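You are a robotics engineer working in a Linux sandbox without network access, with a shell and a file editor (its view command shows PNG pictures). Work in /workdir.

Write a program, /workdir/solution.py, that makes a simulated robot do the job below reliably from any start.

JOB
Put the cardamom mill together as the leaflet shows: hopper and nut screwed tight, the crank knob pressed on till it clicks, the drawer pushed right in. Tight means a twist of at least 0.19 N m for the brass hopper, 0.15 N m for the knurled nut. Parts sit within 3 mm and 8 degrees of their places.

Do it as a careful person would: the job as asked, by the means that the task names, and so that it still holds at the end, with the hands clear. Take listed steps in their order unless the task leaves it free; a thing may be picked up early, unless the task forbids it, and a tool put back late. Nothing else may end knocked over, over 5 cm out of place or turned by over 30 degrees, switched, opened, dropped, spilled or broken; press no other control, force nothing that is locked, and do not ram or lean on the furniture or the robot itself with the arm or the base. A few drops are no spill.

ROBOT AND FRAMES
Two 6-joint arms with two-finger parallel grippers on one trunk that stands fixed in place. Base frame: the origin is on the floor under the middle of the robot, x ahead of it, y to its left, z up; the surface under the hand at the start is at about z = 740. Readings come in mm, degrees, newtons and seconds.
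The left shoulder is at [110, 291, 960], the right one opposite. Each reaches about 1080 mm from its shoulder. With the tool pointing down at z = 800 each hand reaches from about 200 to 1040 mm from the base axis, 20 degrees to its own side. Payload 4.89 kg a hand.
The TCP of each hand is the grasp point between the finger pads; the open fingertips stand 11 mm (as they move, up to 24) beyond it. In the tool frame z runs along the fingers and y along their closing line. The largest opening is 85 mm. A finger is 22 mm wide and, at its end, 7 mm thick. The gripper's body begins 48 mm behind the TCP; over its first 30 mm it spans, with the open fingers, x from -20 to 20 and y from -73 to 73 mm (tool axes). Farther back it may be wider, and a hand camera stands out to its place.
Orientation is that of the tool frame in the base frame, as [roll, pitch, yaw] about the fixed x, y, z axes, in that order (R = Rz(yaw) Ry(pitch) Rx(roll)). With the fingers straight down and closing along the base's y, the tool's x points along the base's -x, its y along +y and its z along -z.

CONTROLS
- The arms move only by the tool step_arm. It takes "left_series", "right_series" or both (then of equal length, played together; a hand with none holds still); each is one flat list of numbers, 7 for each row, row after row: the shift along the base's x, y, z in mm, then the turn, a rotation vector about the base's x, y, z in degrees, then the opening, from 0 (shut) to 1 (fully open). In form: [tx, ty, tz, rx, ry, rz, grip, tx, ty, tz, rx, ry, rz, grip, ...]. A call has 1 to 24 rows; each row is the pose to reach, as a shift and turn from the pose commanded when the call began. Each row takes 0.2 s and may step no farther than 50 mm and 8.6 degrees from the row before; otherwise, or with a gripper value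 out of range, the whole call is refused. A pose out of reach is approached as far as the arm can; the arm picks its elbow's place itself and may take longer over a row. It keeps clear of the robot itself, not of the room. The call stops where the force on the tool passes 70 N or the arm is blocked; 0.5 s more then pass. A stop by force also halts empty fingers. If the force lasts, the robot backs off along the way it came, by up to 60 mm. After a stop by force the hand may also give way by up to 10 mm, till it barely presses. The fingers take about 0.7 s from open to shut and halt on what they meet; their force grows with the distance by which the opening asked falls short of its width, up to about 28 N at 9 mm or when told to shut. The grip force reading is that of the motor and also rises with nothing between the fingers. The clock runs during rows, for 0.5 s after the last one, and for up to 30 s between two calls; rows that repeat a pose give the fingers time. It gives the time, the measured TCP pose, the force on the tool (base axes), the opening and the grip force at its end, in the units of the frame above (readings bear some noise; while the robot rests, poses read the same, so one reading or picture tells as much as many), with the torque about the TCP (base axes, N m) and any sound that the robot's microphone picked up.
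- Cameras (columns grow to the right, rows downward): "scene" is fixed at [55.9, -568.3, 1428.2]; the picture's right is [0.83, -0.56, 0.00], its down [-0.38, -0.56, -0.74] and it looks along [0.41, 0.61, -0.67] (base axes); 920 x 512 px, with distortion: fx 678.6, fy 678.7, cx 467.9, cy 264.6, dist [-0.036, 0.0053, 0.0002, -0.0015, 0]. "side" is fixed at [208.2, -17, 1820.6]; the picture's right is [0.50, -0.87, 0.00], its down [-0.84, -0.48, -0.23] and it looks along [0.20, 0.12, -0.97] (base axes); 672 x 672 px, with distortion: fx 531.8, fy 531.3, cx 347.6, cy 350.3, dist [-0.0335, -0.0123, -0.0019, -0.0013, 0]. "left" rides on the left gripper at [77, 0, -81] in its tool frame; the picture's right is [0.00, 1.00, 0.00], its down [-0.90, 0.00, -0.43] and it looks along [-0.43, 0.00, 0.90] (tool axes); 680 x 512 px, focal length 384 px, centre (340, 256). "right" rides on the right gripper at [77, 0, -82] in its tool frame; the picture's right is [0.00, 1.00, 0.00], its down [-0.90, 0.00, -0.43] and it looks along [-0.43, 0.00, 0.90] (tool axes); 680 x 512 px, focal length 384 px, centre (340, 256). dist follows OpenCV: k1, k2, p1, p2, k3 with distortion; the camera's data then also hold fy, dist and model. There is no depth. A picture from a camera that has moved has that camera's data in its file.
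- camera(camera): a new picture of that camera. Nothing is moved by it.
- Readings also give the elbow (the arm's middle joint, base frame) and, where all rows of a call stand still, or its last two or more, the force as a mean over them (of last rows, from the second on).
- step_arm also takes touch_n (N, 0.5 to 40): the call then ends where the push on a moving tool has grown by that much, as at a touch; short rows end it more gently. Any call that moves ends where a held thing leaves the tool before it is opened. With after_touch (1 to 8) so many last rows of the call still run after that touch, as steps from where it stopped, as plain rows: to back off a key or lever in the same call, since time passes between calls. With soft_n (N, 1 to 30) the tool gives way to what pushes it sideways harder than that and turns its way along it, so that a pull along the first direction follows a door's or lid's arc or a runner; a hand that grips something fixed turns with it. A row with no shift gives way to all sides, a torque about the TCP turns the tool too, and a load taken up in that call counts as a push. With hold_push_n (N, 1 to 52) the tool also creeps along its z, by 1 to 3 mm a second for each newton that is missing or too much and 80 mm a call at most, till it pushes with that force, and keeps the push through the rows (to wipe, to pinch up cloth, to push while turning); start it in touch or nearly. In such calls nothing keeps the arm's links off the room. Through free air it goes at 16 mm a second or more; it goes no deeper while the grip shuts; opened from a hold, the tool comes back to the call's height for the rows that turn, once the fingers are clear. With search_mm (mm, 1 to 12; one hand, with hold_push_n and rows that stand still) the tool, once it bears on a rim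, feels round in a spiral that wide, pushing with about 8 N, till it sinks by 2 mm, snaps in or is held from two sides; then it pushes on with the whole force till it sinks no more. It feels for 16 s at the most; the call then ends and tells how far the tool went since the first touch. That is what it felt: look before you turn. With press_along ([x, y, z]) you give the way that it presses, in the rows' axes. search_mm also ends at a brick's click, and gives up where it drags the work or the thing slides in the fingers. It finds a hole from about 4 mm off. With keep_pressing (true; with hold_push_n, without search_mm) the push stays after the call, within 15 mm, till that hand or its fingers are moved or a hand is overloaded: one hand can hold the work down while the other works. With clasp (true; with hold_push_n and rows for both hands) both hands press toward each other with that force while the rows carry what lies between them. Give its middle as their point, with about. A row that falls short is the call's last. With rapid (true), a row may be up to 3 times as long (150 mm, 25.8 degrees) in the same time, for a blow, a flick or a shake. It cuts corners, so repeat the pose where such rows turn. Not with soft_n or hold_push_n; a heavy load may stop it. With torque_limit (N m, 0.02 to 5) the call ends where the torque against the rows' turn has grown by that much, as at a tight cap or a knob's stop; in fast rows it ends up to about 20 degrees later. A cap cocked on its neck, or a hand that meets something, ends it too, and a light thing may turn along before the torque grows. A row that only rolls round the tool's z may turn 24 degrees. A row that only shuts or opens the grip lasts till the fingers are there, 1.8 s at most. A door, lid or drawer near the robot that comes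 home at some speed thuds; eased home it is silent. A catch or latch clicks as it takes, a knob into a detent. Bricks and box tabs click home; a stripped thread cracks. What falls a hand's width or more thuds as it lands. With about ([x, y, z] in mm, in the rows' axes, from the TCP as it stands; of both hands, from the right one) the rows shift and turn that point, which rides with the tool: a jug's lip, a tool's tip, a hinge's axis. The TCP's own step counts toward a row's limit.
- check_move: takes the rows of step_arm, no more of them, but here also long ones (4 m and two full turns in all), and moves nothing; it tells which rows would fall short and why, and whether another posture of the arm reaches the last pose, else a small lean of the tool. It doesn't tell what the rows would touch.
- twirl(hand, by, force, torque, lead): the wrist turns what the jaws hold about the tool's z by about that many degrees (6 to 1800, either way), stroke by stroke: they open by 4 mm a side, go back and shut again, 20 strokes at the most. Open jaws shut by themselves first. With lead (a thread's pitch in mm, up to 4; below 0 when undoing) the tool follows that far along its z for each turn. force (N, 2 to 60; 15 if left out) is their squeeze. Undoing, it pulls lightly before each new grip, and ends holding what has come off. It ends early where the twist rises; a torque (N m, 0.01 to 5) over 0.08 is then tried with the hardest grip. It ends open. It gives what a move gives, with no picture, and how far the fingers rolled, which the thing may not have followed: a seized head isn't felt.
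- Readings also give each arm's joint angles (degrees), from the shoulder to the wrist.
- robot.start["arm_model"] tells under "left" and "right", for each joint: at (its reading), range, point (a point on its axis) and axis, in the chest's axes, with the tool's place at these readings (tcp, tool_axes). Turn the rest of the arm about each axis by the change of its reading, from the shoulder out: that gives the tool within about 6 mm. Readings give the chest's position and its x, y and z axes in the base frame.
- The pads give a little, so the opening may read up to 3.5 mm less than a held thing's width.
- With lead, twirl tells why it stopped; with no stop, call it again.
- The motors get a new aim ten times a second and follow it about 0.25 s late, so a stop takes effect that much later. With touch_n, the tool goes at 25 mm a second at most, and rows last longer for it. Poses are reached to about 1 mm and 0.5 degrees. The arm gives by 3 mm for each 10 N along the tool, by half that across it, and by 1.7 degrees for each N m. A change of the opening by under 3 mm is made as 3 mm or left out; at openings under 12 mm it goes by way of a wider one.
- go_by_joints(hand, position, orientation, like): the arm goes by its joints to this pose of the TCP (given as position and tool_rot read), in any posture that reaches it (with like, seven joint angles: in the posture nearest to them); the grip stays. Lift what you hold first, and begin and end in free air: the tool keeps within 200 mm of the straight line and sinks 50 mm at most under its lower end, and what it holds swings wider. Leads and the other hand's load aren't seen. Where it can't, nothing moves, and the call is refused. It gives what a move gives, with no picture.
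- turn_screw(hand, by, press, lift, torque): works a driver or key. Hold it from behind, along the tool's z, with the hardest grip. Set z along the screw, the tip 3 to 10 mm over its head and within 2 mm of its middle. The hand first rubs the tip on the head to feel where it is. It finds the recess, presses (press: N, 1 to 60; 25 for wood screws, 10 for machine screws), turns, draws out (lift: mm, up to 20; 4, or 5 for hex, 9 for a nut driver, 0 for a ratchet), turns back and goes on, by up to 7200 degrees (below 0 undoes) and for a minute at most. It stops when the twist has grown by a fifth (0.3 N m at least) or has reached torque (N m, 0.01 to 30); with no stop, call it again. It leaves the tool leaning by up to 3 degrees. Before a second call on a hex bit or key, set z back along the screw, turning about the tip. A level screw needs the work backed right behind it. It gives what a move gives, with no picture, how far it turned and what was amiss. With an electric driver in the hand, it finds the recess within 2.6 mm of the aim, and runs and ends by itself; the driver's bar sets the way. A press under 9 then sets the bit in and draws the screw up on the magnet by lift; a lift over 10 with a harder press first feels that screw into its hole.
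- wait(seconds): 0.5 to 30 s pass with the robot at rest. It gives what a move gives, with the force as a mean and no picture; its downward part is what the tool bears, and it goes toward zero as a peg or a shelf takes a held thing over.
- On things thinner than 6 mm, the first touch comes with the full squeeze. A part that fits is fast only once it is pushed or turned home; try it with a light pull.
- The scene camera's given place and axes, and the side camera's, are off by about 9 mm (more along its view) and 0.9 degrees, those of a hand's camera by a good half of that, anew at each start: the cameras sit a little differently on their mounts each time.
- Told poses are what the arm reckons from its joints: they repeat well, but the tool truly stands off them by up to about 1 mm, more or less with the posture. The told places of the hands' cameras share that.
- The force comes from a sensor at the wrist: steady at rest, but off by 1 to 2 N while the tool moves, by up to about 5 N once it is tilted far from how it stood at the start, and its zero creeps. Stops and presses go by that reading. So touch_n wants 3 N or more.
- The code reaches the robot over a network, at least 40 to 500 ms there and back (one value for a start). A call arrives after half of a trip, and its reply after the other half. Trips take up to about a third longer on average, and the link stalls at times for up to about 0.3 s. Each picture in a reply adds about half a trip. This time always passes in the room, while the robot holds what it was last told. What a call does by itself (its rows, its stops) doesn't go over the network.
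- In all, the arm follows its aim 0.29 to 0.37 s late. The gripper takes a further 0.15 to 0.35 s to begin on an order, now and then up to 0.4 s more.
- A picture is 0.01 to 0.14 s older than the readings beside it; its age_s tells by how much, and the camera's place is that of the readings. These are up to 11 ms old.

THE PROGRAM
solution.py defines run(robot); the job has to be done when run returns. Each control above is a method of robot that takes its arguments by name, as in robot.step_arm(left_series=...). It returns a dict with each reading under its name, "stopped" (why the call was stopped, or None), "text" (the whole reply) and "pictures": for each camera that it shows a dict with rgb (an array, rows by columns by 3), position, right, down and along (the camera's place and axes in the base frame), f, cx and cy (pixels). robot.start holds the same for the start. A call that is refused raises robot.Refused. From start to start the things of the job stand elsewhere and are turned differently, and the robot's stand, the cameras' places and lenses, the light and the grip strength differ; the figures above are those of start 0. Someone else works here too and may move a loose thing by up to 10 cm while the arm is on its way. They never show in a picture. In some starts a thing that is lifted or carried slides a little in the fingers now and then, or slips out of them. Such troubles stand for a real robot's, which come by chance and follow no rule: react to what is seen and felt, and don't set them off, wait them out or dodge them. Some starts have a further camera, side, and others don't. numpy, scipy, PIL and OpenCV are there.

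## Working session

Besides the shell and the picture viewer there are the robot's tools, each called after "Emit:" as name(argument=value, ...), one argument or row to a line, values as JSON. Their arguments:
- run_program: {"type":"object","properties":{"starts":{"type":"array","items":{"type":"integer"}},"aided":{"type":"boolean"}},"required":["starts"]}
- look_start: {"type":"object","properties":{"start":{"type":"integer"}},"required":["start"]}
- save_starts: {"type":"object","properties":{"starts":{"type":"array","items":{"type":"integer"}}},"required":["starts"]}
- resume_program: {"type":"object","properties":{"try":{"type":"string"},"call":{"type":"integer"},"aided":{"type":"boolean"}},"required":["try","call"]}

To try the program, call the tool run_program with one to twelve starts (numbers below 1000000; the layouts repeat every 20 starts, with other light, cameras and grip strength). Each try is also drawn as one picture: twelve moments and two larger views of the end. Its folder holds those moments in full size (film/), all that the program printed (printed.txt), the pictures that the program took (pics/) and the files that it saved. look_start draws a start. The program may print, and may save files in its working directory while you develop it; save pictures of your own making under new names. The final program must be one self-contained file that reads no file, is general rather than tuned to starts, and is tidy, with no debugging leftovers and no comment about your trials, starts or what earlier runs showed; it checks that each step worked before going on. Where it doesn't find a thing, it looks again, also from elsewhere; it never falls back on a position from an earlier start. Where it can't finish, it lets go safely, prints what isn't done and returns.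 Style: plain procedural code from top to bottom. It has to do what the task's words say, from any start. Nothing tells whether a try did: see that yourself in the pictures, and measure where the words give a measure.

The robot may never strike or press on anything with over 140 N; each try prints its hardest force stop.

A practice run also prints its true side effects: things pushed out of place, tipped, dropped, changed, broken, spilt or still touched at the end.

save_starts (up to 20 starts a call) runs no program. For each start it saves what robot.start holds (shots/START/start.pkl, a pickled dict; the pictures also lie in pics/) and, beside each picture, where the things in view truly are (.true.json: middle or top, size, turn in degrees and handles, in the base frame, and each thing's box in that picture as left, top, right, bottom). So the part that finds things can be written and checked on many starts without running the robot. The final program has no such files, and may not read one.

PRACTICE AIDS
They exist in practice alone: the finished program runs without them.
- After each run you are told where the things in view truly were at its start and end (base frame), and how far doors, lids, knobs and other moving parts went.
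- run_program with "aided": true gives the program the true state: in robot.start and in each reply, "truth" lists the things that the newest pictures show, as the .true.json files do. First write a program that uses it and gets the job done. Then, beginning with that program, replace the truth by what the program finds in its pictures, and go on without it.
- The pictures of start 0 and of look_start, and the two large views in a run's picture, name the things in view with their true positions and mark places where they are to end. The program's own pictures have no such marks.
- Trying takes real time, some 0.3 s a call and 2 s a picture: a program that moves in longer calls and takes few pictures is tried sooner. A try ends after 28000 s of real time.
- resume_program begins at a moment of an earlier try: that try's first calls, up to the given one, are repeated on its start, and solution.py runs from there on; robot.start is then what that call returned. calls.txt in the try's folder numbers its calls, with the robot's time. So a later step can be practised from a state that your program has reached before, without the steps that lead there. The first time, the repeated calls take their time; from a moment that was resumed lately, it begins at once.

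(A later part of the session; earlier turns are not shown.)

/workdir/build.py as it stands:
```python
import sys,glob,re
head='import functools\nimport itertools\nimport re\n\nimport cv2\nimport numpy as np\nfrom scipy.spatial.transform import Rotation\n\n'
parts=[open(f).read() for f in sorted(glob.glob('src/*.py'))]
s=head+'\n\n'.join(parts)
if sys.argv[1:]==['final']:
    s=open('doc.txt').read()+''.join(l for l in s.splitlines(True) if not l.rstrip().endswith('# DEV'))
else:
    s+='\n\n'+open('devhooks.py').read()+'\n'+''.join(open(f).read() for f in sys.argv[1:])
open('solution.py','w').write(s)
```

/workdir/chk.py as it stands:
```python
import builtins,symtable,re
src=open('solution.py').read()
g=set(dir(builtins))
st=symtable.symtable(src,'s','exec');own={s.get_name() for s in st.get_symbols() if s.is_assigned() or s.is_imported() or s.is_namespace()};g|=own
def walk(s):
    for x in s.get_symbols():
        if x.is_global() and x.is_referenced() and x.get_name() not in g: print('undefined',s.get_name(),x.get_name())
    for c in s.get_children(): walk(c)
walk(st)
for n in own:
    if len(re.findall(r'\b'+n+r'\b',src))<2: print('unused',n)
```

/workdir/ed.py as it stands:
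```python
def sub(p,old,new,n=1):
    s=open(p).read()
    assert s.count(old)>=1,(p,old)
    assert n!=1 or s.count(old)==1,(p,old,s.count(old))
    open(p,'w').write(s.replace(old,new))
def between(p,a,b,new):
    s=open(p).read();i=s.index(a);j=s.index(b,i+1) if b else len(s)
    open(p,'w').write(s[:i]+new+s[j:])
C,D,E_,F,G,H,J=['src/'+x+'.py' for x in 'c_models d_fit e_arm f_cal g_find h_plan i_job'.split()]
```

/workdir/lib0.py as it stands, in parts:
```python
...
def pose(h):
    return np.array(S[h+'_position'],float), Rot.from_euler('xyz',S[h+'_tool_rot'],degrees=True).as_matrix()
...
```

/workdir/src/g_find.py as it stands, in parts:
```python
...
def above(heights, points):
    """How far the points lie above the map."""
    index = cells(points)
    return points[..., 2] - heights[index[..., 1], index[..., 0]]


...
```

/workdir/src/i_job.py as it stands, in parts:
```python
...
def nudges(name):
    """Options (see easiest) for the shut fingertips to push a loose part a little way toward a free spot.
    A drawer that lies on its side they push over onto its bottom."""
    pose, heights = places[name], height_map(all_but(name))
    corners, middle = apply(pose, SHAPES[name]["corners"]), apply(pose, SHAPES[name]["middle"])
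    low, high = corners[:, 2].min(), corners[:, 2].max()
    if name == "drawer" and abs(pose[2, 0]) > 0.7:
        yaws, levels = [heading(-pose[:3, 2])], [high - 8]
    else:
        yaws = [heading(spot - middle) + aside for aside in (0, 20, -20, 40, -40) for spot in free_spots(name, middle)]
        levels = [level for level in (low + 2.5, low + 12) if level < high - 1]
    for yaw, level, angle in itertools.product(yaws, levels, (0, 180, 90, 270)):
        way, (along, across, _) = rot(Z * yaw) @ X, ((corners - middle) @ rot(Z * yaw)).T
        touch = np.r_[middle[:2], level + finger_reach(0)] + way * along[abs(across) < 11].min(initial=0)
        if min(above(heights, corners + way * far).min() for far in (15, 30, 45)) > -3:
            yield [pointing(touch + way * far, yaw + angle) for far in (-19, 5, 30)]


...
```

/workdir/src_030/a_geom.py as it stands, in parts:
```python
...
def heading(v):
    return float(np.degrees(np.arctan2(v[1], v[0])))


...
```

```bash
cd /workdir && cat > p37.py <<'EOF'
from ed import *
sub(J, '''    if name == "drawer" and abs(pose[2, 0]) > 0.7:
        yaws, levels = [heading(-pose[:3, 2])], [high - 8]
''', '''    tipping = name == "drawer" and abs(pose[2, 0]) > 0.7
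    if tipping:
        yaws, levels = [heading(-pose[:3, 2])], [high - 8]
''')
sub(J, '''        if min(above(heights, corners + way * far).min() for far in (15, 30, 45)) > -3:''',
 '''        if tipping or min(above(heights, corners + way * far).min() for far in (15, 30, 45)) > -3:''')
EOF
python3 p37.py && python3 build.py && python3 chk.py && cat devhooks.py && cat sumlog.py
```

```text
unused run
unused os
unused json
import pickle, time, os, json
np.set_printoptions(precision=2,suppress=True,linewidth=250)
DEVN=[0,0,0];DEVT=time.process_time()
def dev_saw(hand,picture,view):
    DEVN[0]+=1;view['n']=DEVN[0]
    d=dict(f=picture['f'],cx=picture['cx'],cy=picture['cy'],jpg=cv2.imencode('.png',picture['rgb'])[1],tool=view['tool'],hand=hand,opening=opening(hand),mount=state['mount'][hand],held=dict(state['held']),clock=state['now']['clock'],tag=state.get('tag'),grey=state['grey'].get(hand),places=dict(places),mounted=dict(mounted),leaflet=SHAPES.get('leaflet'))
    pickle.dump(d,open(f'v{DEVN[0]:03d}_{hand}_{state.get("tag")}.pkl','wb'))
def log(*a):
    with open('log.txt','a') as f: print('[%.0f v%d c%d]'%(state['now']['clock'],DEVN[0],DEVN[1]),*a,file=f)
def stage(t): state['tag']=t.replace(' ','_');log('==',t,'cpu %.0f'%(time.process_time()-DEVT))
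def ps(T): return f"{T[:3,3]} yaw {heading(T[:3,0]):.1f} tilt {T[:2,2]*57.3}"
def dev_call(control,arguments,reply):
    DEVN[1]+=1
    extra=[l[:200] for l in reply['text'].split('\n') if l and not l.startswith(('clock','left_','right_','chest','right joints','left joints','stopped','fingers rolled','strokes','the commanded pose now','hardest press','stops so far'))]
    s=reply['stopped']
    if extra or (s and 'changed by as much as was asked' not in s): log('   call',control,s,extra)
def dev_steps(steps): return steps
def dev_done(steps): pass
def dev_fail():
    DEVN[2]+=1
    return 12*(DEVN[2]>=MAXFAIL)
MAXFAIL=10
"""usage: sumlog.py dir... : compact summary of the logs"""
import sys,re
for d in sys.argv[1:]:
    L=open(d+'/log.txt').read().splitlines()
    print('#####',d,L[-1][:20])
    out=[];pecks=0;cur=''
    for l in L:
        m=re.match(r'\[(\d+) v(\d+) c(\d+)\] (.*)',l)
        if not m: continue
        t,v,c,r=m.groups();w=r.split()
        if w[0]=='==':
            if w[1]=='survey': out.append(f'\n  <survey {t}>')
            elif 'pick' in w: out.append(f'\n  {t} v{v} {w[1]}:')
            elif 'turn' in w or w[1]=='cabinet': out.append(f'\n  {t} v{v} {w[1]}:')
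        elif w[0]=='route': out.append(('L' if 'left' in r else 'R')+('' if 'True' in r else '(stage)'))
        elif w[0]=='close': out.append('c'+w[-3][1:])
        elif w[0]=='held': out.append('h'+'/'.join(x[1:] for x in re.findall(r'\] (\d\.\d\d)',r)))
        elif w[0]=='peck': out.append(('z' if '] 3 z' in r else '>')+re.search(r'z (\S+)',r).group(1))
        elif w[0]=='inspect': out.append('far'+w[-3]+'('+w[-1][1:]+')')
        elif w[0]=='TROUBLE': out.append(f'\n   !!! {t} v{v} '+r[8:])
        elif w[0]=='call' and 'twist at the wrist rose' not in r: out.append('{'+r.strip()[5:150]+'}')
        elif w[0]=='slide': out.append('y'+re.findall(r'-?[\d.]+',r)[1])
        elif w[0] in('touched','check','shift'): out.append('{'+r[:130]+'}')
        elif w[0]=='crank' and w[1]=='off': out.append('off'+' '.join(w[3:]))
        elif w[0]=='cabinet' and 'moved' in w and float(w[w.index('moved')-1])<0.55: out.append('cab'+w[w.index('moved')-1])
    print(' '.join(out))
```

```bash
cd /workdir && cat src/a_geom.py src/b_shape.py src/c_models.py src/d_fit.py
```

```text
# ---------------------------------------------------------------- geometry

X, Y, Z = np.eye(3)
DOWN = np.diag([-1.0, 1.0, -1.0])


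def rot(vector):
    return Rotation.from_rotvec(vector, degrees=True).as_matrix()


def rotvec(R):
    return Rotation.from_matrix(R).as_rotvec(degrees=True)


def norm(v):
    return np.linalg.norm(v, axis=-1)


def unit(v):
    v = np.asarray(v, float)
    return v / np.maximum(norm(v), 1e-9)[..., None]


def frame(p=(0, 0, 0), R=np.eye(3)):
    T = np.eye(4)
    T[:3, :3], T[:3, 3] = R, p
    return T


def shift(x=0.0, y=0.0, z=0.0):
    return frame([x, y, z])


def turn(axis, degrees):
    return frame(R=rot(axis * degrees))


def inv(T):
    return frame(-T[:3, :3].T @ T[:3, 3], T[:3, :3].T)


def apply(T, points):
    return np.asarray(points) @ T[:3, :3].T + T[:3, 3]


def swing(a, b):
    """The shortest rotation vector that takes direction a to direction b."""
    c = np.cross(a, b)
    return unit(c) * np.degrees(np.arctan2(norm(c), a @ b))


def heading(v):
    return float(np.degrees(np.arctan2(v[1], v[0])))


def wrap(degrees, period=360.0):
    return (degrees + period / 2) % period - period / 2


def tilt(T):
    return float(np.degrees(np.arccos(np.clip(T[2, 2], -1, 1))))
# ---------------------------------------------------------------- shapes

def lathe(profile, place=np.eye(4)):
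    """A solid of revolution from a closed, anticlockwise (radius, height) outline."""
    profile = np.array(profile, float)
    low = profile[:, 1].min() - 1
    cells = np.round((profile - [0, low]) * 10).astype(np.int32)
    section = np.zeros((cells[:, 1].max() + 11, cells[:, 0].max() + 11), np.uint8)
    cv2.fillPoly(section, [cells], 1)
    both = np.hstack([section[:, ::-1], section])
    depth = cv2.distanceTransform(both, cv2.DIST_L2, 3) - cv2.distanceTransform(1 - both, cv2.DIST_L2, 3)
    return dict(profile=profile, low=low, depth=depth[:, section.shape[1]:] / 10, place=place, hole=False)


def prism(outline, low, high, hole=False):
    """An upright solid, or a hole, from a convex, anticlockwise (x, y) outline."""
    return dict(outline=np.array(outline, float), low=low, high=high, hole=hole)


def box(x0, x1, y0, y1, z0, z1, hole=False):
    return prism([(x0, y0), (x1, y0), (x1, y1), (x0, y1)], z0, z1, hole)


def hexagon(flats, low, high, hole=False):
    angles = np.radians(np.arange(30, 390, 60))
    return prism(np.c_[np.cos(angles), np.sin(angles)] * flats / np.sqrt(3), low, high, hole)


def depth_in(solids, points):
    """About how far each point lies inside the solids; below 0 outside."""
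    total = np.full(len(points), -9.0)
    for s in solids:
        if "profile" in s:
            p = apply(inv(s["place"]), points)
            rows, columns = s["depth"].shape
            i = np.clip(np.round((p[:, 2] - s["low"]) * 10), 0, rows - 1).astype(int)
            j = np.clip(np.round(np.hypot(p[:, 0], p[:, 1]) * 10), 0, columns - 1).astype(int)
            d = s["depth"][i, j]
        else:
            inward = unit(np.roll(s["outline"], -1, 0) - s["outline"]) @ [[0, 1], [-1, 0]]
            d = (inward @ points[:, :2].T - (inward * s["outline"]).sum(1)[:, None]).min(0)
            d = np.minimum(d, np.minimum(points[:, 2] - s["low"], s["high"] - points[:, 2]))
        total = np.minimum(total, -d) if s["hole"] else np.maximum(total, d)
    return total


def stations(a, b, gap):
    n = max(1, round(norm(b - a) / gap))
    return a + (b - a) * ((np.arange(n) + 0.5) / n)[:, None]


def shape(solids, gap=1.5, lines=()):
    """Points along the lines and the sharp edges of the solids, and along their round sides for the outline."""
    def straight(a, b):
        points = stations(np.array(a), np.array(b), gap)
        return np.c_[points, np.tile(unit(np.subtract(b, a)), (len(points), 1))]

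    edges, sides, rounds, hulls = [straight(a, b) for a, b in lines], [], [np.zeros((0, 12))], []
    for s in solids:
        curves = []
        if "profile" in s:
            outline, R, hull = s["profile"], s["place"][:3, :3], []
            for before, (r, z), after in zip(np.roll(outline, 1, 0), outline, np.roll(outline, -1, 0)):
                came, way = unit((r, z) - before), unit(after - (r, z))
                a = np.linspace(0, 2 * np.pi, max(12, int(6.3 * r / gap)), endpoint=False)
                ring = np.c_[np.cos(a), np.sin(a), 0 * a]
                circle = np.c_[apply(s["place"], ring * r + Z * z), np.cross(Z, ring) @ R.T]
                hull.append(circle[:, :3])
                if r > 0 and came @ way < 0.75:
                    curves.append(circle)
                elif r > 0 and came[0] * way[1] > came[1] * way[0]:
                    rounds.append(np.hstack([circle, *((ring * d[1] - Z * d[0]) @ R.T for d in (came, way))]))
                if way[1] > 0.3:
                    sides += [[*apply(s["place"], Z * h), *R[:, 2], radius, *way]
                              for radius, h in stations(np.array([r, z]), after, gap)]
        else:
            hull = low, high = [np.c_[s["outline"], np.full(len(s["outline"]), z)] for z in (s["low"], s["high"])]
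            curves = [straight(a, b) for a, b in [*zip(low, np.roll(low, 1, 0)), *zip(high, np.roll(high, 1, 0)), *zip(low, high)]]
        if not s["hole"]:
            hulls.append(np.vstack(hull))
        curves = np.vstack(curves)
        u = unit(np.cross(curves[:, 3:], [0.31, 0.52, 0.79]))
        v = np.cross(curves[:, 3:], u)
        filled = sum((depth_in(solids, curves[:, :3] + 0.7 * (np.cos(a) * u + np.sin(a) * v)) > 0).astype(int)
                     for a in np.linspace(0, 2 * np.pi, 24, endpoint=False))
        edges.append(curves[(abs(filled - 12) > 1) & (filled > 2) & (filled < 21)])
    edges, rounds = np.vstack(edges), np.vstack(rounds)
    corners = np.vstack([edges[:, :3], rounds[:, :3], *hulls])
    low, high = corners.min(0), corners.max(0)
    probes = np.random.default_rng(0).uniform(low, high, (1500, 3))
    return dict(solids=solids, points=edges[:, :3], tangents=edges[:, 3:], sides=np.reshape(sides, (-1, 9)), rounds=rounds,
                hulls=hulls, corners=corners, inside=probes[depth_in(solids, probes) > 0.6][:150],
                middle=(low + high) / 2, reach=norm(high - low) / 2)


def outline_points(model, eye):
    """Edge and outline points, with their tangents, for an eye in the model's own frame."""
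    centre, axis, (radius, outward, upward) = model["sides"][:, :3], model["sides"][:, 3:6], model["sides"][:, 6:].T
    along = ((eye - centre) * axis).sum(1)
    across = eye - centre - axis * along[:, None]
    cosine = (radius + outward / upward * along) / np.maximum(norm(across), 1e-6)
    ok = abs(cosine) < 0.95
    sine = np.sqrt(1 - np.minimum(cosine ** 2, 1))
    rounds = model["rounds"]
    rim = ((eye - rounds[:, :3]) * rounds[:, 6:9]).sum(1) * ((eye - rounds[:, :3]) * rounds[:, 9:]).sum(1) < 0
    points, tangents = [model["points"], rounds[rim, :3]], [model["tangents"], rounds[rim, 3:6]]
    for sign in (1, -1):
        out = unit(across) * cosine[:, None] + sign * np.cross(axis, unit(across)) * sine[:, None]
        points.append((centre + out * radius[:, None])[ok])
        tangents.append((out * outward[:, None] + axis * upward[:, None])[ok])
    return np.vstack(points), np.vstack(tangents)


def hidden(model, pose, points, eye):
    """Which points the model, standing at pose, hides from the eye."""
    points, eye = apply(inv(pose), points), apply(inv(pose), eye)
    way = unit(eye - points)
    nearest = ((model["middle"] - points) * way).sum(1)
    near = norm(points + way * nearest[:, None] - model["middle"]) < model["reach"]
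    start = np.maximum(nearest - model["reach"], 0.6)[near]
    steps = start[:, None] + np.linspace(0, 1, 36) ** 1.4 * (nearest[near] + model["reach"] - start)[:, None]
    probes = points[near, None] + way[near, None] * steps[..., None]
    result = np.zeros(len(points), bool)
    result[near] = (depth_in(model["solids"], probes.reshape(-1, 3)) > 0.22).reshape(steps.shape).any(1)
    return result
def tube(inner, outer, low, high, place=np.eye(4)):
    return lathe([(inner, low), (outer, low), (outer, high), (inner, high)], place)


def peg(radius, low, high, place=np.eye(4)):
    return lathe([(0, low), (radius, low), (radius, high - 0.8), (radius - 0.8, high), (0, high)], place)


SHAPES = {
    "cabinet": shape([box(-65, 65, -75, 75, 0, 12), box(-46, 46, -45, 45, 12, 51), box(-50, 50, -50, 50, 51, 76),
                      box(-29, 29, -60, 36, 12, 51, hole=True), tube(20.3, 24.3, 76, 86),
                      box(-26, 26, -4.5, 4.5, 76, 88, hole=True), dict(tube(0, 4.3, 50, 77), hole=True)], 3),
    "shaft": shape([tube(0, 4, 0, 18), hexagon(10, 18, 103.6), box(-3.5, 3.5, -3.5, 3.5, 103.6, 114.6), peg(2.9, 114.6, 129.5)], 1.2),
    "cone burr": shape([lathe([(0, 0), (13.2, 0), (13.2, 3.7), (9.85, 14.7), (9.85, 26), (0, 26)]), hexagon(10.5, -1, 27, hole=True)], 1),
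    "ring burr": shape([tube(14.5, 19.4, 0, 22), box(18, 23.8, -3, 3, 0, 22), box(-23.8, -18, -3, 3, 0, 22)]),
    "hopper": shape([lathe([(25.4, 0), (29.1, 0), (29.1, 20), (28.4, 22), (28.4, 57.9), (25.4, 57.2), (25.4, 26.5), (16.3, 26.5),
                            (16.3, 22), (25.4, 22)])], 2),
    "bearing ring": shape([lathe([(21, 0), (24.5, 0), (24.5, 6.2), (28.5, 6.2), (28.5, 14), (21, 14)]), tube(6.25, 10, 0, 14),
                           box(9, 23, -3, 3, 4.5, 14), box(-23, -9, -3, 3, 4.5, 14)], 2),
    "lid": shape([lathe([(6.5, 0), (28.4, 0), (28.4, 10), (7.7, 10), (6.5, 8.8)])], 2),
    "crank": shape([box(-9.9, 9.9, -9.9, 9.9, 0, 11.8), box(9.9, 77.8, -6.7, 6.7, 0.3, 5.7), peg(3.5, 5.7, 23.5, shift(70)),
                    box(-3.7, 3.7, -3.7, 3.7, -1, 13, hole=True)]),
    "washer": shape([tube(3.8, 10.9, 0, 4)], 1),
    "nut": shape([lathe([(3.4, 0), (9, 0), (9, 5), (12.8, 5), (12.8, 15), (4, 15), (3.4, 14.4)])], 1),
    "knob": shape([lathe([(3.5, 0), (11.2, 0), (11.2, 19), (13.75, 24.9), (13.75, 29.7), (12.5, 32), (9.5, 33.7), (0, 33.7),
                          (0, 20), (3.5, 20)])], 1.2),
    "drawer": shape([box(-28, 28, -40, 40, 0, 35), box(-24, 24, -36.2, 36.2, 4, 36, hole=True),
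                     lathe([(0, 0), (5, 0), (5, 9.2), (7.8, 9.2), (7.8, 18), (0, 18)], shift(0, -40, 20) @ turn(X, 90))], 2.5),
    "draining board": shape([box(-85, 85, -150, 150, 0, 10), box(-46.5, -38.5, -60, -20, 10, 18), box(20.5, 64.5, -111.5, -103.5, 10, 18),
                             box(20.5, 64.5, -61.5, -53.5, 10, 18), tube(6.5, 13.5, 10, 27, shift(-42.5, 110))], 4),
    "bamboo board": shape([box(-95, 95, -150, 150, 0, 10)], 4),
}
# ---------------------------------------------------------------- fitting a shape to pictures

def project(view, points):
    p = apply(inv(view["camera"]), points)
    return p[..., :2] / np.maximum(p[..., 2:], 1.0) * view["f"] + view["centre"]


def sample(image, pixels):
    pixels = pixels.astype(np.float32)
    return cv2.remap(image, pixels[..., 0], pixels[..., 1], cv2.INTER_CUBIC, borderMode=cv2.BORDER_REPLICATE)


def in_sight(view, points, others=()):
    """Which points lie in the picture and are hidden neither by the fingers nor by the other things."""
    height, width = view["open"].shape
    u, v = project(view, points).T
    ok = (u > 4) & (u < width - 5) & (v > 4) & (v < height - 5)
    ok[ok] = view["open"][v[ok].astype(int), u[ok].astype(int)]
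    for model, pose in others:
        ok[ok] = ~hidden(model, pose, points[ok], view["camera"][:3, 3])
    return ok


def visible_edges(model, pose, view, others=()):
    eye = view["camera"][:3, 3]
    points, tangents = outline_points(model, apply(inv(pose), eye))
    world = apply(pose, points)
    ok = abs((unit(eye - world) * (tangents @ pose[:3, :3].T)).sum(1)) < 0.97
    ok[ok] = in_sight(view, world[ok], [(model, pose), *others])
    return points[ok], tangents[ok]


def nearest_edges(view, points, tangents, spread):
    """For each point: the edge's normal in the picture, the way to the best edge along it, and its clarity."""
    pixels = project(view, points)
    along = unit(project(view, points + 0.1 * tangents) - pixels)
    normal = along @ [[0, 1], [-1, 0]]
    steps = np.arange(-np.ceil(2 * spread + 1), np.ceil(2 * spread + 1) + 0.1, 0.5)
    line = pixels[:, None] + normal[:, None] * steps[:, None]
    strips = [sample(view["image"], line + k * along[:, None]) for k in (-2, -1, 0, 1, 2)]
    mean = sum(strips) / 5
    light = 2 * np.sqrt(np.maximum(mean.mean((1, 2)), 0) + 6)[:, None]
    slope = norm(mean[:, 2:] - mean[:, :-2]) / light
    lengthwise = norm(strips[4] + strips[3] - strips[1] - strips[0])[:, 2:-2] / 6 / light
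    left, middle, right = slope[:, :-2], slope[:, 1:-1], slope[:, 2:]
    offset = steps[2:-2] + np.clip(0.25 * (left - right) / np.minimum(left - 2 * middle + right, -1e-9), -0.25, 0.25)
    clarity = middle ** 2 / (middle ** 2 + (2 * lengthwise) ** 2 + view["grain"] ** 2)
    merit = ((middle >= left) & (middle > right)) * clarity * middle ** 0.4 * np.exp(-0.5 * (offset / spread) ** 2)
    best = np.arange(len(points)), merit.argmax(1)
    return normal, offset[best], clarity[best] * (merit[best] > 0)


def fit(model, pose, views, slack=(5, 5, 5, 10, 10, 10), spreads=(4, 3, 2, 1.5, 1, 1, 0.8, 0.8), others=(), prior=None, pivot=None):
    """Moves the model until its edges lie on those in the views. Slack is how far (mm, degrees) it may
    be from the prior pose. Gives the pose and the share of its visible edges that the views confirm."""
    prior = pose if prior is None else prior
    pivot = model["middle"] if pivot is None else pivot
    stiffness = 1 / np.array(slack, float) ** 2
    score, edges = 0.0, []
    for k, spread in enumerate(spreads):
        if k % 4 == 0:
            edges = [(view, *visible_edges(model, pose, view, others)) for view in views]
            edges = [e for e in edges if len(e[1]) > 5]
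        if not edges:
            return pose, 0.0
        middle = apply(pose, pivot)
        rows, misses, clarities = [], [], []
        for view, points, tangents in edges:
            world = apply(pose, points)
            normal, offset, clarity = nearest_edges(view, world, tangents @ pose[:3, :3].T, spread)
            p = apply(inv(view["camera"]), world)
            pull = np.c_[normal, -(normal * p[:, :2]).sum(1) / p[:, 2]] * (view["f"] / p[:, 2:])
            pull = pull @ view["camera"][:3, :3].T
            rows.append(np.c_[pull, np.radians(np.cross(world - middle, pull))])
            misses.append(offset)
            clarities.append(clarity)
        J, miss, clarity = np.vstack(rows), np.concatenate(misses), np.concatenate(clarities)
        drift = np.r_[middle - apply(prior, pivot), rotvec(pose[:3, :3] @ prior[:3, :3].T)]
        step = np.zeros(6)
        for _ in range(3):
            weight = clarity / (1 + ((miss - J @ step) / spread) ** 2) ** 2 / (spread ** 2 + 1)
            step = np.linalg.solve(J.T @ (J * weight[:, None]) + np.diag(stiffness + 1e-3),
                                   J.T @ (weight * miss) - stiffness * drift)
        pose = frame(middle + step[:3], rot(step[3:])) @ frame(-middle) @ pose
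        score = float(np.mean(clarity * np.exp(-0.5 * ((miss - J @ step) / 0.7) ** 2)))
    return pose, score


def best_fit(model, poses, views, **options):
    return max((fit(model, pose, views, **options) for pose in poses), key=lambda result: result[1])


def finger_reach(opening):
    """How far the fingertips stand beyond the TCP at this opening."""
    return float(np.interp(opening, [0, 20, 40, 60, 72, 85], [24, 23.6, 22, 18.6, 15.6, 11]))


def past_fingers(mount, f, centre, size, opening):
    """The pixels of a hand's camera that the gripper leaves open."""
    mask = np.ones(size, np.uint8)
    view = dict(camera=mount, f=f, centre=centre)
    tip, gap = finger_reach(opening), opening / 2
    for sign in (1, -1):
        for y0, y1, z0, z1, half in ((-0.5, 9, tip - 39, tip + 0.7, 11.7), (6, 15, tip - 39, tip - 6, 9),
                                     (2, 34, tip - 62, tip - 34, 15), (-gap, 0, -75, -55, 20)):
            corners = [(x, sign * (gap + y), z) for x in (-half, half) for y in (y0, y1) for z in (z0, z1)]
            cv2.fillConvexPoly(mask, cv2.convexHull(np.round(project(view, corners)).astype(np.int32)), 0)
    return mask


def make_view(picture, hand, tool_pose, opening):
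    image = cv2.GaussianBlur(picture["rgb"].astype(np.float32), (0, 0), 0.6)
    centre, mount = np.array([picture["cx"], picture["cy"]]) - 0.5, state["mount"][hand]
    return dict(picture=picture, image=image, f=picture["f"], centre=centre, tool=tool_pose, camera=tool_pose @ mount,
                grain=2.5 * float(np.median(norm(np.diff(np.sqrt(image[::3] + 6), axis=1)))), grey=state["grey"].get(hand),
                open=past_fingers(mount, picture["f"], centre, image.shape[:2], opening))
```

```bash
cd /workdir && cat src/f_cal.py src/g_find.py
```

```text
# ---------------------------------------------------------------- how the hand cameras truly sit

NOMINAL_MOUNT = frame([76.8, 0, -81.25], rot(Y * -25.5) @ rot(Z * 90))
OPEN_FINGERS = shape([], 0.7, [line for s in (1, -1) for line in (
    [(-10.6, 42.6 * s, -22), (-10.6, 42.6 * s, 6)], [(-5.5, 42.6 * s, 10.85), (7.5, 42.6 * s, 10.85)],
    [(11.55, 43.87 * s, -24), (11.55, 43.87 * s, 6)], [(11.55, 48.96 * s, -24), (11.55, 48.96 * s, 6)],
    [(11.55, 44.5 * s, -26.77), (11.55, 48.5 * s, -26.77)])])


def features(view):
    if "features" in view:
        return view["features"]
    grey = cv2.createCLAHE(2.0, (4, 4)).apply(cv2.cvtColor(view["picture"]["rgb"], cv2.COLOR_RGB2GRAY))
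    finder = cv2.SIFT_create(1200, contrastThreshold=0.02, enable_precise_upscale=True)
    spots, looks = finder.detectAndCompute(grey, view["open"])
    pixels = np.array([spot.pt for spot in spots])
    rays = unit(np.c_[(pixels - view["centre"]) / view["f"], np.ones(len(pixels))])
    view["features"] = rays, np.sqrt(looks / looks.sum(1, keepdims=True))
    return view["features"]


def matched_rays(views):
    found, matches = [features(view) for view in views], []
    for i, (rays_a, looks_a) in enumerate(found):
        for j, (rays_b, looks_b) in enumerate(found[:i]):
            alike = looks_a @ looks_b.T
            mate, best, index = alike.argmax(1), alike.max(1), np.arange(len(alike))
            mutual = alike.argmax(0)[mate] == index
            alike[index, mate] = 0
            ok = mutual & (1 - best < 0.7 * (1 - alike.max(1)))
            matches.append(np.c_[np.tile([i, j], (ok.sum(), 1)), rays_a[ok], rays_b[mate[ok]]])
    return np.vstack(matches)


def cross_rays(cameras, matches):
    """By how many pixels each pair of rays misses, and the point where they come closest."""
    first, second = cameras[matches[:, 0].astype(int)], cameras[matches[:, 1].astype(int)]
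    a = np.einsum("nij,nj->ni", first[:, :3, :3], matches[:, 2:5])
    b = np.einsum("nij,nj->ni", second[:, :3, :3], matches[:, 5:])
    between, normal = second[:, :3, 3] - first[:, :3, 3], np.cross(a, b)
    size = norm(normal) + 1e-6
    far_a, far_b = ((np.cross(between, ray) * normal).sum(1) / size ** 2 for ray in (b, a))
    return 384 * (between * normal).sum(1) / size / np.hypot(far_a, far_b), first[:, :3, 3] + a * far_a[:, None], size


def adjust_mount(views, matches, mount, slack):
    """The camera's place on the hand that makes the rays of all views meet."""
    def nudge(x):
        return frame(x[:3], rot(x[3:6]))

    def cameras(x):
        return np.array([view["tool"] @ nudge(x[6 * k + 6:]) for k, view in enumerate(views)]) @ nudge(x) @ mount

    x = np.zeros(6 + 6 * len(views))
    stiffness = 1 / np.r_[[slack] * 3, [0.5] * 3, ([0.2] * 3 + [0.04] * 3) * len(views)] ** 2
    miss, points, _ = cross_rays(cameras(x), matches)
    matches = matches[(abs(miss) < 30) & (points[:, 2] > 650) & (points[:, 2] < 1040)]
    for spread in (10, 5, 2.5, 1.2, 0.6, 0.5, 0.4):
        miss = cross_rays(cameras(x), matches)[0]
        J = np.array([cross_rays(cameras(x + 1e-4 * d), matches)[0] - miss for d in np.eye(len(x))]).T / 1e-4
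        weight = 1 / (1 + (miss / spread) ** 2) ** 2 / (3 * spread ** 2)
        x -= np.linalg.solve(J.T @ (J * weight[:, None]) + np.diag(stiffness), J.T @ (weight * miss) + stiffness * x)
    return nudge(x) @ mount


def calibrate(hand, views):
    """Finds the camera's place from the room and from the open fingers, and the table's grey."""
    matches = matched_rays(views)
    mount = adjust_mount(views, matches, NOMINAL_MOUNT, 8)
    steady = dict(views[0], image=sum(view["image"] for view in views) / len(views), camera=mount, open=np.ones_like(views[0]["open"]))
    pose, score = best_fit(OPEN_FINGERS, [shift(x, 0, z) for x in (-2, 0, 2) for z in (-2, 0, 2)], [steady],
                           slack=(3, 3, 3, 0.12, 0.12, 0.12), prior=np.eye(4), pivot=mount[:3, 3])
    if score > 0.7:
        mount = adjust_mount(views, matches, inv(pose) @ mount, 0.1)
    log('cal', hand, mount[:3, 3], 'fingers', pose[:3, 3], '%.2f' % score)  # DEV
    state["mount"][hand] = mount
    state["grey"][hand] = np.median([view["image"][:300:4, ::4] for view in views], axis=(0, 1, 2))
    for view in views:
        view.update(make_view(view["picture"], hand, view["tool"], 85))


def room_points(views):
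    miss, points, angle = cross_rays(np.array([view["camera"] for view in views]), matched_rays(views))
    return points[(abs(miss) < 1.5) & (angle > 0.15)]
# ---------------------------------------------------------------- finding things

TABLE = 740.0
CELL = 2.0
CORNER, SIZE = np.array([100.0, -750.0]), (750, 500)
FURNITURE = ("draining board", "bamboo board", "cabinet")
ROUND = ("cone burr", "ring burr", "hopper", "bearing ring", "lid", "washer", "nut", "knob")
ALIKE_OVER = ("bamboo board", "ring burr", "lid", "washer")
SPIN = {"shaft": 180, "cone burr": 60, "ring burr": 180, "bearing ring": 180}
# For each thing: its colour (see colour), and the angles about its y at which it can come to rest.
LOOKS = {
    "draining board": ((0.17, -0.28, 0.15), [0]),
    "bamboo board": ((0.16, -0.27, 0.06), [0]),
    "cabinet": ((0.35, -0.19, -0.54), [0]),
    "drawer": ((0.29, -0.35, -0.60), [0, 11, -11, 180]),
    "hopper": ((0.35, -1.05, -0.66), [0, 11, 21, 90, 180]),
    "bearing ring": ((0.00, 0.06, -0.80), [0, 11, 21, 164, 180]),
    "lid": ((0.22, -0.27, -0.09), [0, 11, 21]),
    "ring burr": ((0.03, 0.01, 0.00), [0, 11, 21, 90]),
    "crank": ((0.87, 0.02, -0.78), [0, 10, -10, 170]),
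    "knob": ((0.42, -0.29, -0.64), [0, 20, 68, 83, 100, 114, 180]),
    "nut": ((0.25, -0.99, -0.21), [0, 24, 90, 180]),
    "cone burr": ((0.04, -0.05, -0.85), [0, 26, 99, 180]),
    "washer": ((0.00, 0.06, 0.26), [0, 24]),
    "shaft": ((0.08, -0.08, -0.25), [90]),
}
# The turns about its x and y in which a thing may also lie after a fall.
TUMBLED = {"shaft": [(0, 0), (0, 81), (0, 86), (0, 94), (0, 99)], "crank": [(90, 0), (-90, 0), (0, 180)],
           "drawer": [(0, 90), (0, -90), (-90, 0), (8, 0), (-8, 0)]}
# What tells a thing's front from its back, and the ways in which the rest of it looks the same.
MARKS = {
    "cabinet": (shape([], 2, [[(-25, 45, 12), (25, 45, 12)], *([(x, -45, 14), (x, -45, 46)] for x in (-29, 29)),
                              *([(x, -43, 12), (x, -25, 12)] for x in (-29, 29))]), [np.eye(4), turn(Z, 180)]),
    "drawer": (shape(SHAPES["drawer"]["solids"][2:], 1.2),
               [np.eye(4), turn(Z, 180), shift(0, 0, 35) @ turn(X, 180), shift(0, 0, 35) @ turn(Y, 180)]),
}
SOCKET = shift(-42.5, 110, 10)


def cells(points):
    """Column and row of the points in a map of the table."""
    return np.clip(np.round((points[..., :2] - CORNER) / CELL), 0, np.array(SIZE[::-1]) - 1).astype(np.int32)


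def all_but(*names):
    return {name: pose for name, pose in places.items() if name not in names}


def height_map(things):
    heights = np.full(SIZE, TABLE, np.float32)
    hulls = [apply(pose, hull) for name, pose in things.items() for hull in SHAPES[name]["hulls"]]
    for hull in sorted(hulls, key=lambda hull: hull[:, 2].max()):
        cv2.fillConvexPoly(heights, cv2.convexHull(cells(hull)), float(hull[:, 2].max()))
    return heights


def above(heights, points):
    """How far the points lie above the map."""
    index = cells(points)
    return points[..., 2] - heights[index[..., 1], index[..., 0]]


def edge_field(view, level):
    """The view's edges on a map at this level, as vectors at twice their angle, and how well each cell is seen."""
    eye, fine = view["camera"][:3, 3], (SIZE[1] * 2, SIZE[0] * 2)
    lens = np.array([[view["f"], 0, view["centre"][0]], [0, view["f"], view["centre"][1]], [0, 0, 1]])
    warp = lens @ view["camera"][:3, :3].T @ np.c_[X * CELL / 2, Y * CELL / 2, [*CORNER, level] - eye]
    tensor = np.zeros((*SIZE, 3), np.float32)
    for channel in cv2.split(view["image"]):
        flat = np.sqrt(cv2.warpPerspective(channel, warp, fine, flags=cv2.INTER_LINEAR | cv2.WARP_INVERSE_MAP) + 6)
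        gx, gy = cv2.Sobel(flat, -1, 1, 0, scale=1 / 8), cv2.Sobel(flat, -1, 0, 1, scale=1 / 8)
        for k, (a, b) in enumerate(((gx, gx), (gx, gy), (gy, gy))):
            tensor[..., k] += cv2.GaussianBlur(a * b, (0, 0), 0.9)[::2, ::2]
    xx, xy, yy = cv2.split(tensor)
    seen = cv2.erode(view["open"], np.ones((9, 9)), borderValue=0)
    seen = cv2.warpPerspective(seen, warp * [2, 2, 1], SIZE[::-1], flags=cv2.INTER_NEAREST | cv2.WARP_INVERSE_MAP)
    ys, xs = np.ogrid[:SIZE[0], :SIZE[1]]
    away = np.hypot(CORNER[0] + CELL * xs - eye[0], CORNER[1] + CELL * ys - eye[1]) / (eye[2] - level)
    seen = seen * np.clip(1.2 - away, 0, 0.6).astype(np.float32) * 1000
    return np.dstack([(xx - yy) / (xx + yy + 0.04) * seen, 2 * xy / (xx + yy + 0.04) * seen, seen]).astype(np.int16)


def edge_layers(views, before):
    """A function that gives, for a height, how clearly all views show an edge of each of 4 directions at each cell.
    An edge at right angles to one of these counts below 0. It can leave out the edges that were there before."""
    level, angles = TABLE + 25, np.arange(4) * np.pi / 4
    now, then = ([(view["camera"][:3, 3], edge_field(view, level)) for view in group] for group in (views, before))

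    def merged(fields, height):
        total = 0
        for eye, field in fields:
            scale = (eye[2] - height) / (eye[2] - level)
            warp = np.c_[np.eye(2) * scale, (eye[:2] - CORNER) / CELL * (1 - scale)]
            total = total + cv2.warpAffine(field, warp, SIZE[::-1])
        x, y, seen = cv2.split(total.astype(np.float32))
        return np.array([(100 * (x * float(np.cos(a)) + y * float(np.sin(a))) / (seen + 300)).astype(np.int8) for a in angles])

    @functools.lru_cache(32)
    def layer(height, only_new):
        edges = merged(now, height)
        return edges - np.clip(merged(then, height), np.minimum(edges, 0), np.maximum(edges, 0)) if only_new else edges
    return layer


def candidates(name, rest, layer, feet, count):
    """The poses at which the edges of a thing, resting so and seen from above, match best."""
    model, R = SHAPES[name], rot([*rest, 0])
    base = frame(R=R) @ frame(-model["middle"])
    base[2, 3] -= apply(base, model["corners"])[:, 2].min()
    points, tangents = outline_points(model, apply(inv(base), Z * 5000))
    points, tangents = apply(base, points), tangents @ R.T
    top = ~hidden(model, base, points, Z * 5000) & (abs(tangents[:, 2]) < 0.8)
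    chosen = np.random.default_rng(0).permutation(np.flatnonzero(top))[:70]
    points, normals = points[chosen], np.arctan2(tangents[chosen, 1], tangents[chosen, 0]) + np.pi / 2
    swept = min(model["reach"], 100) * (norm(R[:2, 2]) if name in (*ROUND, "shaft") else 1)
    rim = int(norm(points[:, :2]).max() / CELL) + 1 if name not in FURNITURE else 90
    rows, columns = SIZE[0] - 2 * rim, SIZE[1] - 2 * rim
    best, which, poses = np.full((rows, columns), -9999, np.int16), np.zeros((rows, columns), np.int16), []
    for foot, yaw in itertools.product(feet, np.linspace(0, 360, int(swept * 1.7) + 1, endpoint=False)):
        offsets = np.round(points @ rot(Z * yaw)[:2].T / CELL).astype(int) + rim
        directions = np.round((normals + np.radians(yaw)) * 8 / np.pi).astype(int) % 8
        total = np.zeros((rows, columns), np.int16)
        for (i, j), direction, height in zip(offsets, directions, np.round((points[:, 2] + foot) / 3) * 3):
            count_in = np.add if direction < 4 else np.subtract
            count_in(total, layer(height)[direction % 4][j:j + rows, i:i + columns], out=total)
        which[total > best] = len(poses)
        np.maximum(best, total, out=best)
        poses.append(shift(0, 0, foot) @ turn(Z, yaw) @ base)
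    found = []
    for _ in range(count):
        j, i = np.unravel_index(best.argmax(), best.shape)
        found.append(shift(*(CORNER + CELL * np.array([i + rim, j + rim]))) @ poses[which[j, i]])
        best[max(0, j - 4):j + 5, max(0, i - 4):i + 5] = -9999
    return found


def seeing(views, pose, model, most=6):
    """The views that show the thing best."""
    points = apply(pose, model["inside"][:20])
    worth = [in_sight(view, points).mean() / norm(view["camera"][:3, 3] - points[0]) for view in views]
    return [views[k] for k in np.argsort(worth)[::-1][:most] if worth[k] > 0]


def colour(name, pose, views):
    """The thing's redness, blueness and brightness, as logarithms of its ratio to the table's grey."""
    points, shades = apply(pose, SHAPES[name]["inside"]), []
    for view in views:
        shown = points[in_sight(view, points)]
        if len(shown) > 20:
            r, g, b = np.log(np.maximum(sample(view["image"], project(view, shown)[None])[0], 0) + 4).T - np.log(view["grey"] + 4)[:, None]
            shades.append(np.median([r - g, b - g, g], axis=1))
    return np.median(shades, axis=0) if shades else np.full(3, 9.0)


def unlikeness(name, pose, views):
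    return norm((colour(name, pose, views) - LOOKS[name][0]) / [0.12, 0.2, 0.35])


def neighbours(name, pose):
    """The other things, held ones too, that are near enough to hide some of this one."""
    things = {**places, **{part: tool(hand) @ held for hand, (part, held) in state["held"].items()}}
    if name == "cabinet":
        things.update({part: pose @ at for part, at in mounted.items()})
    return [(SHAPES[other], at) for other, at in things.items()
            if other not in (name, "leaflet", *FURNITURE[:2]) and norm((at - pose)[:2, 3]) < 100]


def scan(name, poses, views, **options):
    """Tries many poses briefly, then fits the likeliest ones well."""
    tries = sorted((fit(SHAPES[name], pose, views[:3], spreads=(2.5, 1.5, 1), **options) for pose in poses), key=lambda result: -result[1])
    return best_fit(SHAPES[name], [pose for pose, _ in tries[:3]], views, spreads=(2, 1.5, 1, 1, 0.8, 0.8), **options)


def fit_turns(name, pose, views, **options):
    """Fits a thing at all the turns at which it looks much the same, end for end too. In doubt it is upright."""
    model, heights, results = SHAPES[name], height_map(all_but(name)), []
    marks, flips = MARKS.get(name, (None, [np.eye(4), frame(model["middle"]) @ turn(X, 180) @ frame(-model["middle"])]))
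    for flip in flips[:1] if name in ALIKE_OVER else flips:
        at, score = scan(name, [pose @ flip @ turn(Z, angle) for angle in range(0, SPIN.get(name, 1), 12)], views, **options)
        marked = fit(marks, at, views, (0.4, 0.4, 0.4, 0.1, 0.1, 0.1), (1, 0.8), [(model, at)])[1] if marks else 0
        gap = np.clip(abs(above(heights, apply(at, model["corners"])).min()), 2, 6)
        results.append((score + marked - 0.04 * (tilt(at) > 135) - 0.015 * gap * (name in ROUND), at, score))
    log('flips', name, np.array([r[0] for r in results]))  # DEV
    return max(results, key=lambda result: result[0])[1:]


def search(name, views, layer, feet):
    """Looks for the thing all over the table; gives its pose, or None. One that has gone from its first place may lie
    any way up, and in two surveys out of three it is looked for only among what the first views didn't show."""
    model, heights, (first_views, first_places) = SHAPES[name], height_map(all_but(name)), state["first"]
    slack = (5, 5, 1, 0.1, 0.1, 5) if name in FURNITURE else (4, 4, 3, 10, 10, 10)
    only_new = name in first_places and state["surveys"] % 3 != 1

    def background(pose):
        if not only_new or norm((first_places[name] - pose)[:3, 3]) < 25:
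            return 0.18
        return max(0.18, fit(model, pose, seeing(first_views, pose, model), (1, 1, 1, 1, 1, 1), (1, 0.8))[1])

    rests, count, poses, found = [(0, angle) for angle in LOOKS[name][1]], 6, [], []
    if name in first_places:
        rests, count, poses = rests + TUMBLED.get(name, []), 24 if name == "shaft" else 10, [first_places[name]]
    if name == "shaft" and "draining board" in places:
        poses += [places["draining board"] @ SOCKET @ turn(axis, angle) for axis in (X, Y) for angle in (-3, 0, 3)]
    for rest in rests:
        poses += candidates(name, rest, functools.partial(layer, only_new=only_new), feet, count)
    for pose in poses:
        near = seeing(views, pose, model)
        unlike = unlikeness(name, pose, near)
        if unlike < 3.5 and np.mean(above(heights, apply(pose, model["inside"])) > -2) > 0.6:
            pose, score = fit(model, pose, near, slack)
            edges = np.mean([len(visible_edges(model, pose, view)[0]) for view in near]) / len(model["corners"])
            afloat = max(0, above(heights, apply(pose, model["corners"])).min() - 4)
            found.append(((score - background(pose)) * edges ** 0.35 * np.exp(-(unlike / 4) ** 2 - afloat / 10), pose))
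    if not found:
        return None
    pose = max(found, key=lambda entry: entry[0])[1]
    near = seeing(views, pose, model, 12 if name in MARKS else 6)
    pose, score = fit_turns(name, pose, near, slack=slack, others=neighbours(name, pose))
    log('search', name, ps(pose), '%.2f' % score, 'before %.2f' % background(pose), np.sort([f[0] for f in found])[::-1][:5], colour(name, pose, seeing(views, pose, model)))  # DEV
    if name in FURNITURE:
        pose = frame([*pose[:2, 3], TABLE], rot(Z * heading(pose[:3, 0])))
    return pose if score > background(pose) + 0.2 else None


def find_leaflet(points):
    """Takes the sloping plane that holds most of the high points for the leaflet, and notes the room it may fill."""
    points = points[above(height_map(places), points) > 25]
    if len(points) < 10:
        return
    a, b, c = points[np.random.default_rng(0).integers(len(points), size=(3, 2000))]
    normals = unit(np.cross(b - a, c - a))
    on = (abs(normals @ points.T - (normals * a).sum(1)[:, None]) < 4) & (abs(abs(normals[:, 2:]) - 0.45) < 0.15)
    points = points[on[on.sum(1).argmax()]]
    if len(points) < 10:
        return
    middle = points.mean(0)
    normal = np.linalg.svd(points - middle, full_matrices=False)[2][2]
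    back = -unit(normal * [1, 1, 0]) * np.sign(normal[2])
    slope, along = abs(normal[2]) / norm(normal[:2]), np.cross(back, Z)
    left, right = np.sort((points - middle) @ along)[[1, -2]]
    places["leaflet"] = frame(middle - (back * slope + Z) * (middle[2] - TABLE), np.c_[along, back, Z])
    ends = min(left, right - 425), max(right, left + 425)
    SHAPES["leaflet"] = dict(hulls=[np.array([(x, y, z + 10) for x in ends for y in (z * slope - 3, 200)]) for z in range(0, 270, 10)])
    log('leaflet', len(points), ps(places["leaflet"]), slope, ends)  # DEV
```

```bash
cd /workdir && rm -rf src_032 && cp -r src src_032 && df -h /workdir | tail -1 && du -sh runs
```

```text
/dev/vda        252G  7.7G   74G  10% /
5.9G	runs
```

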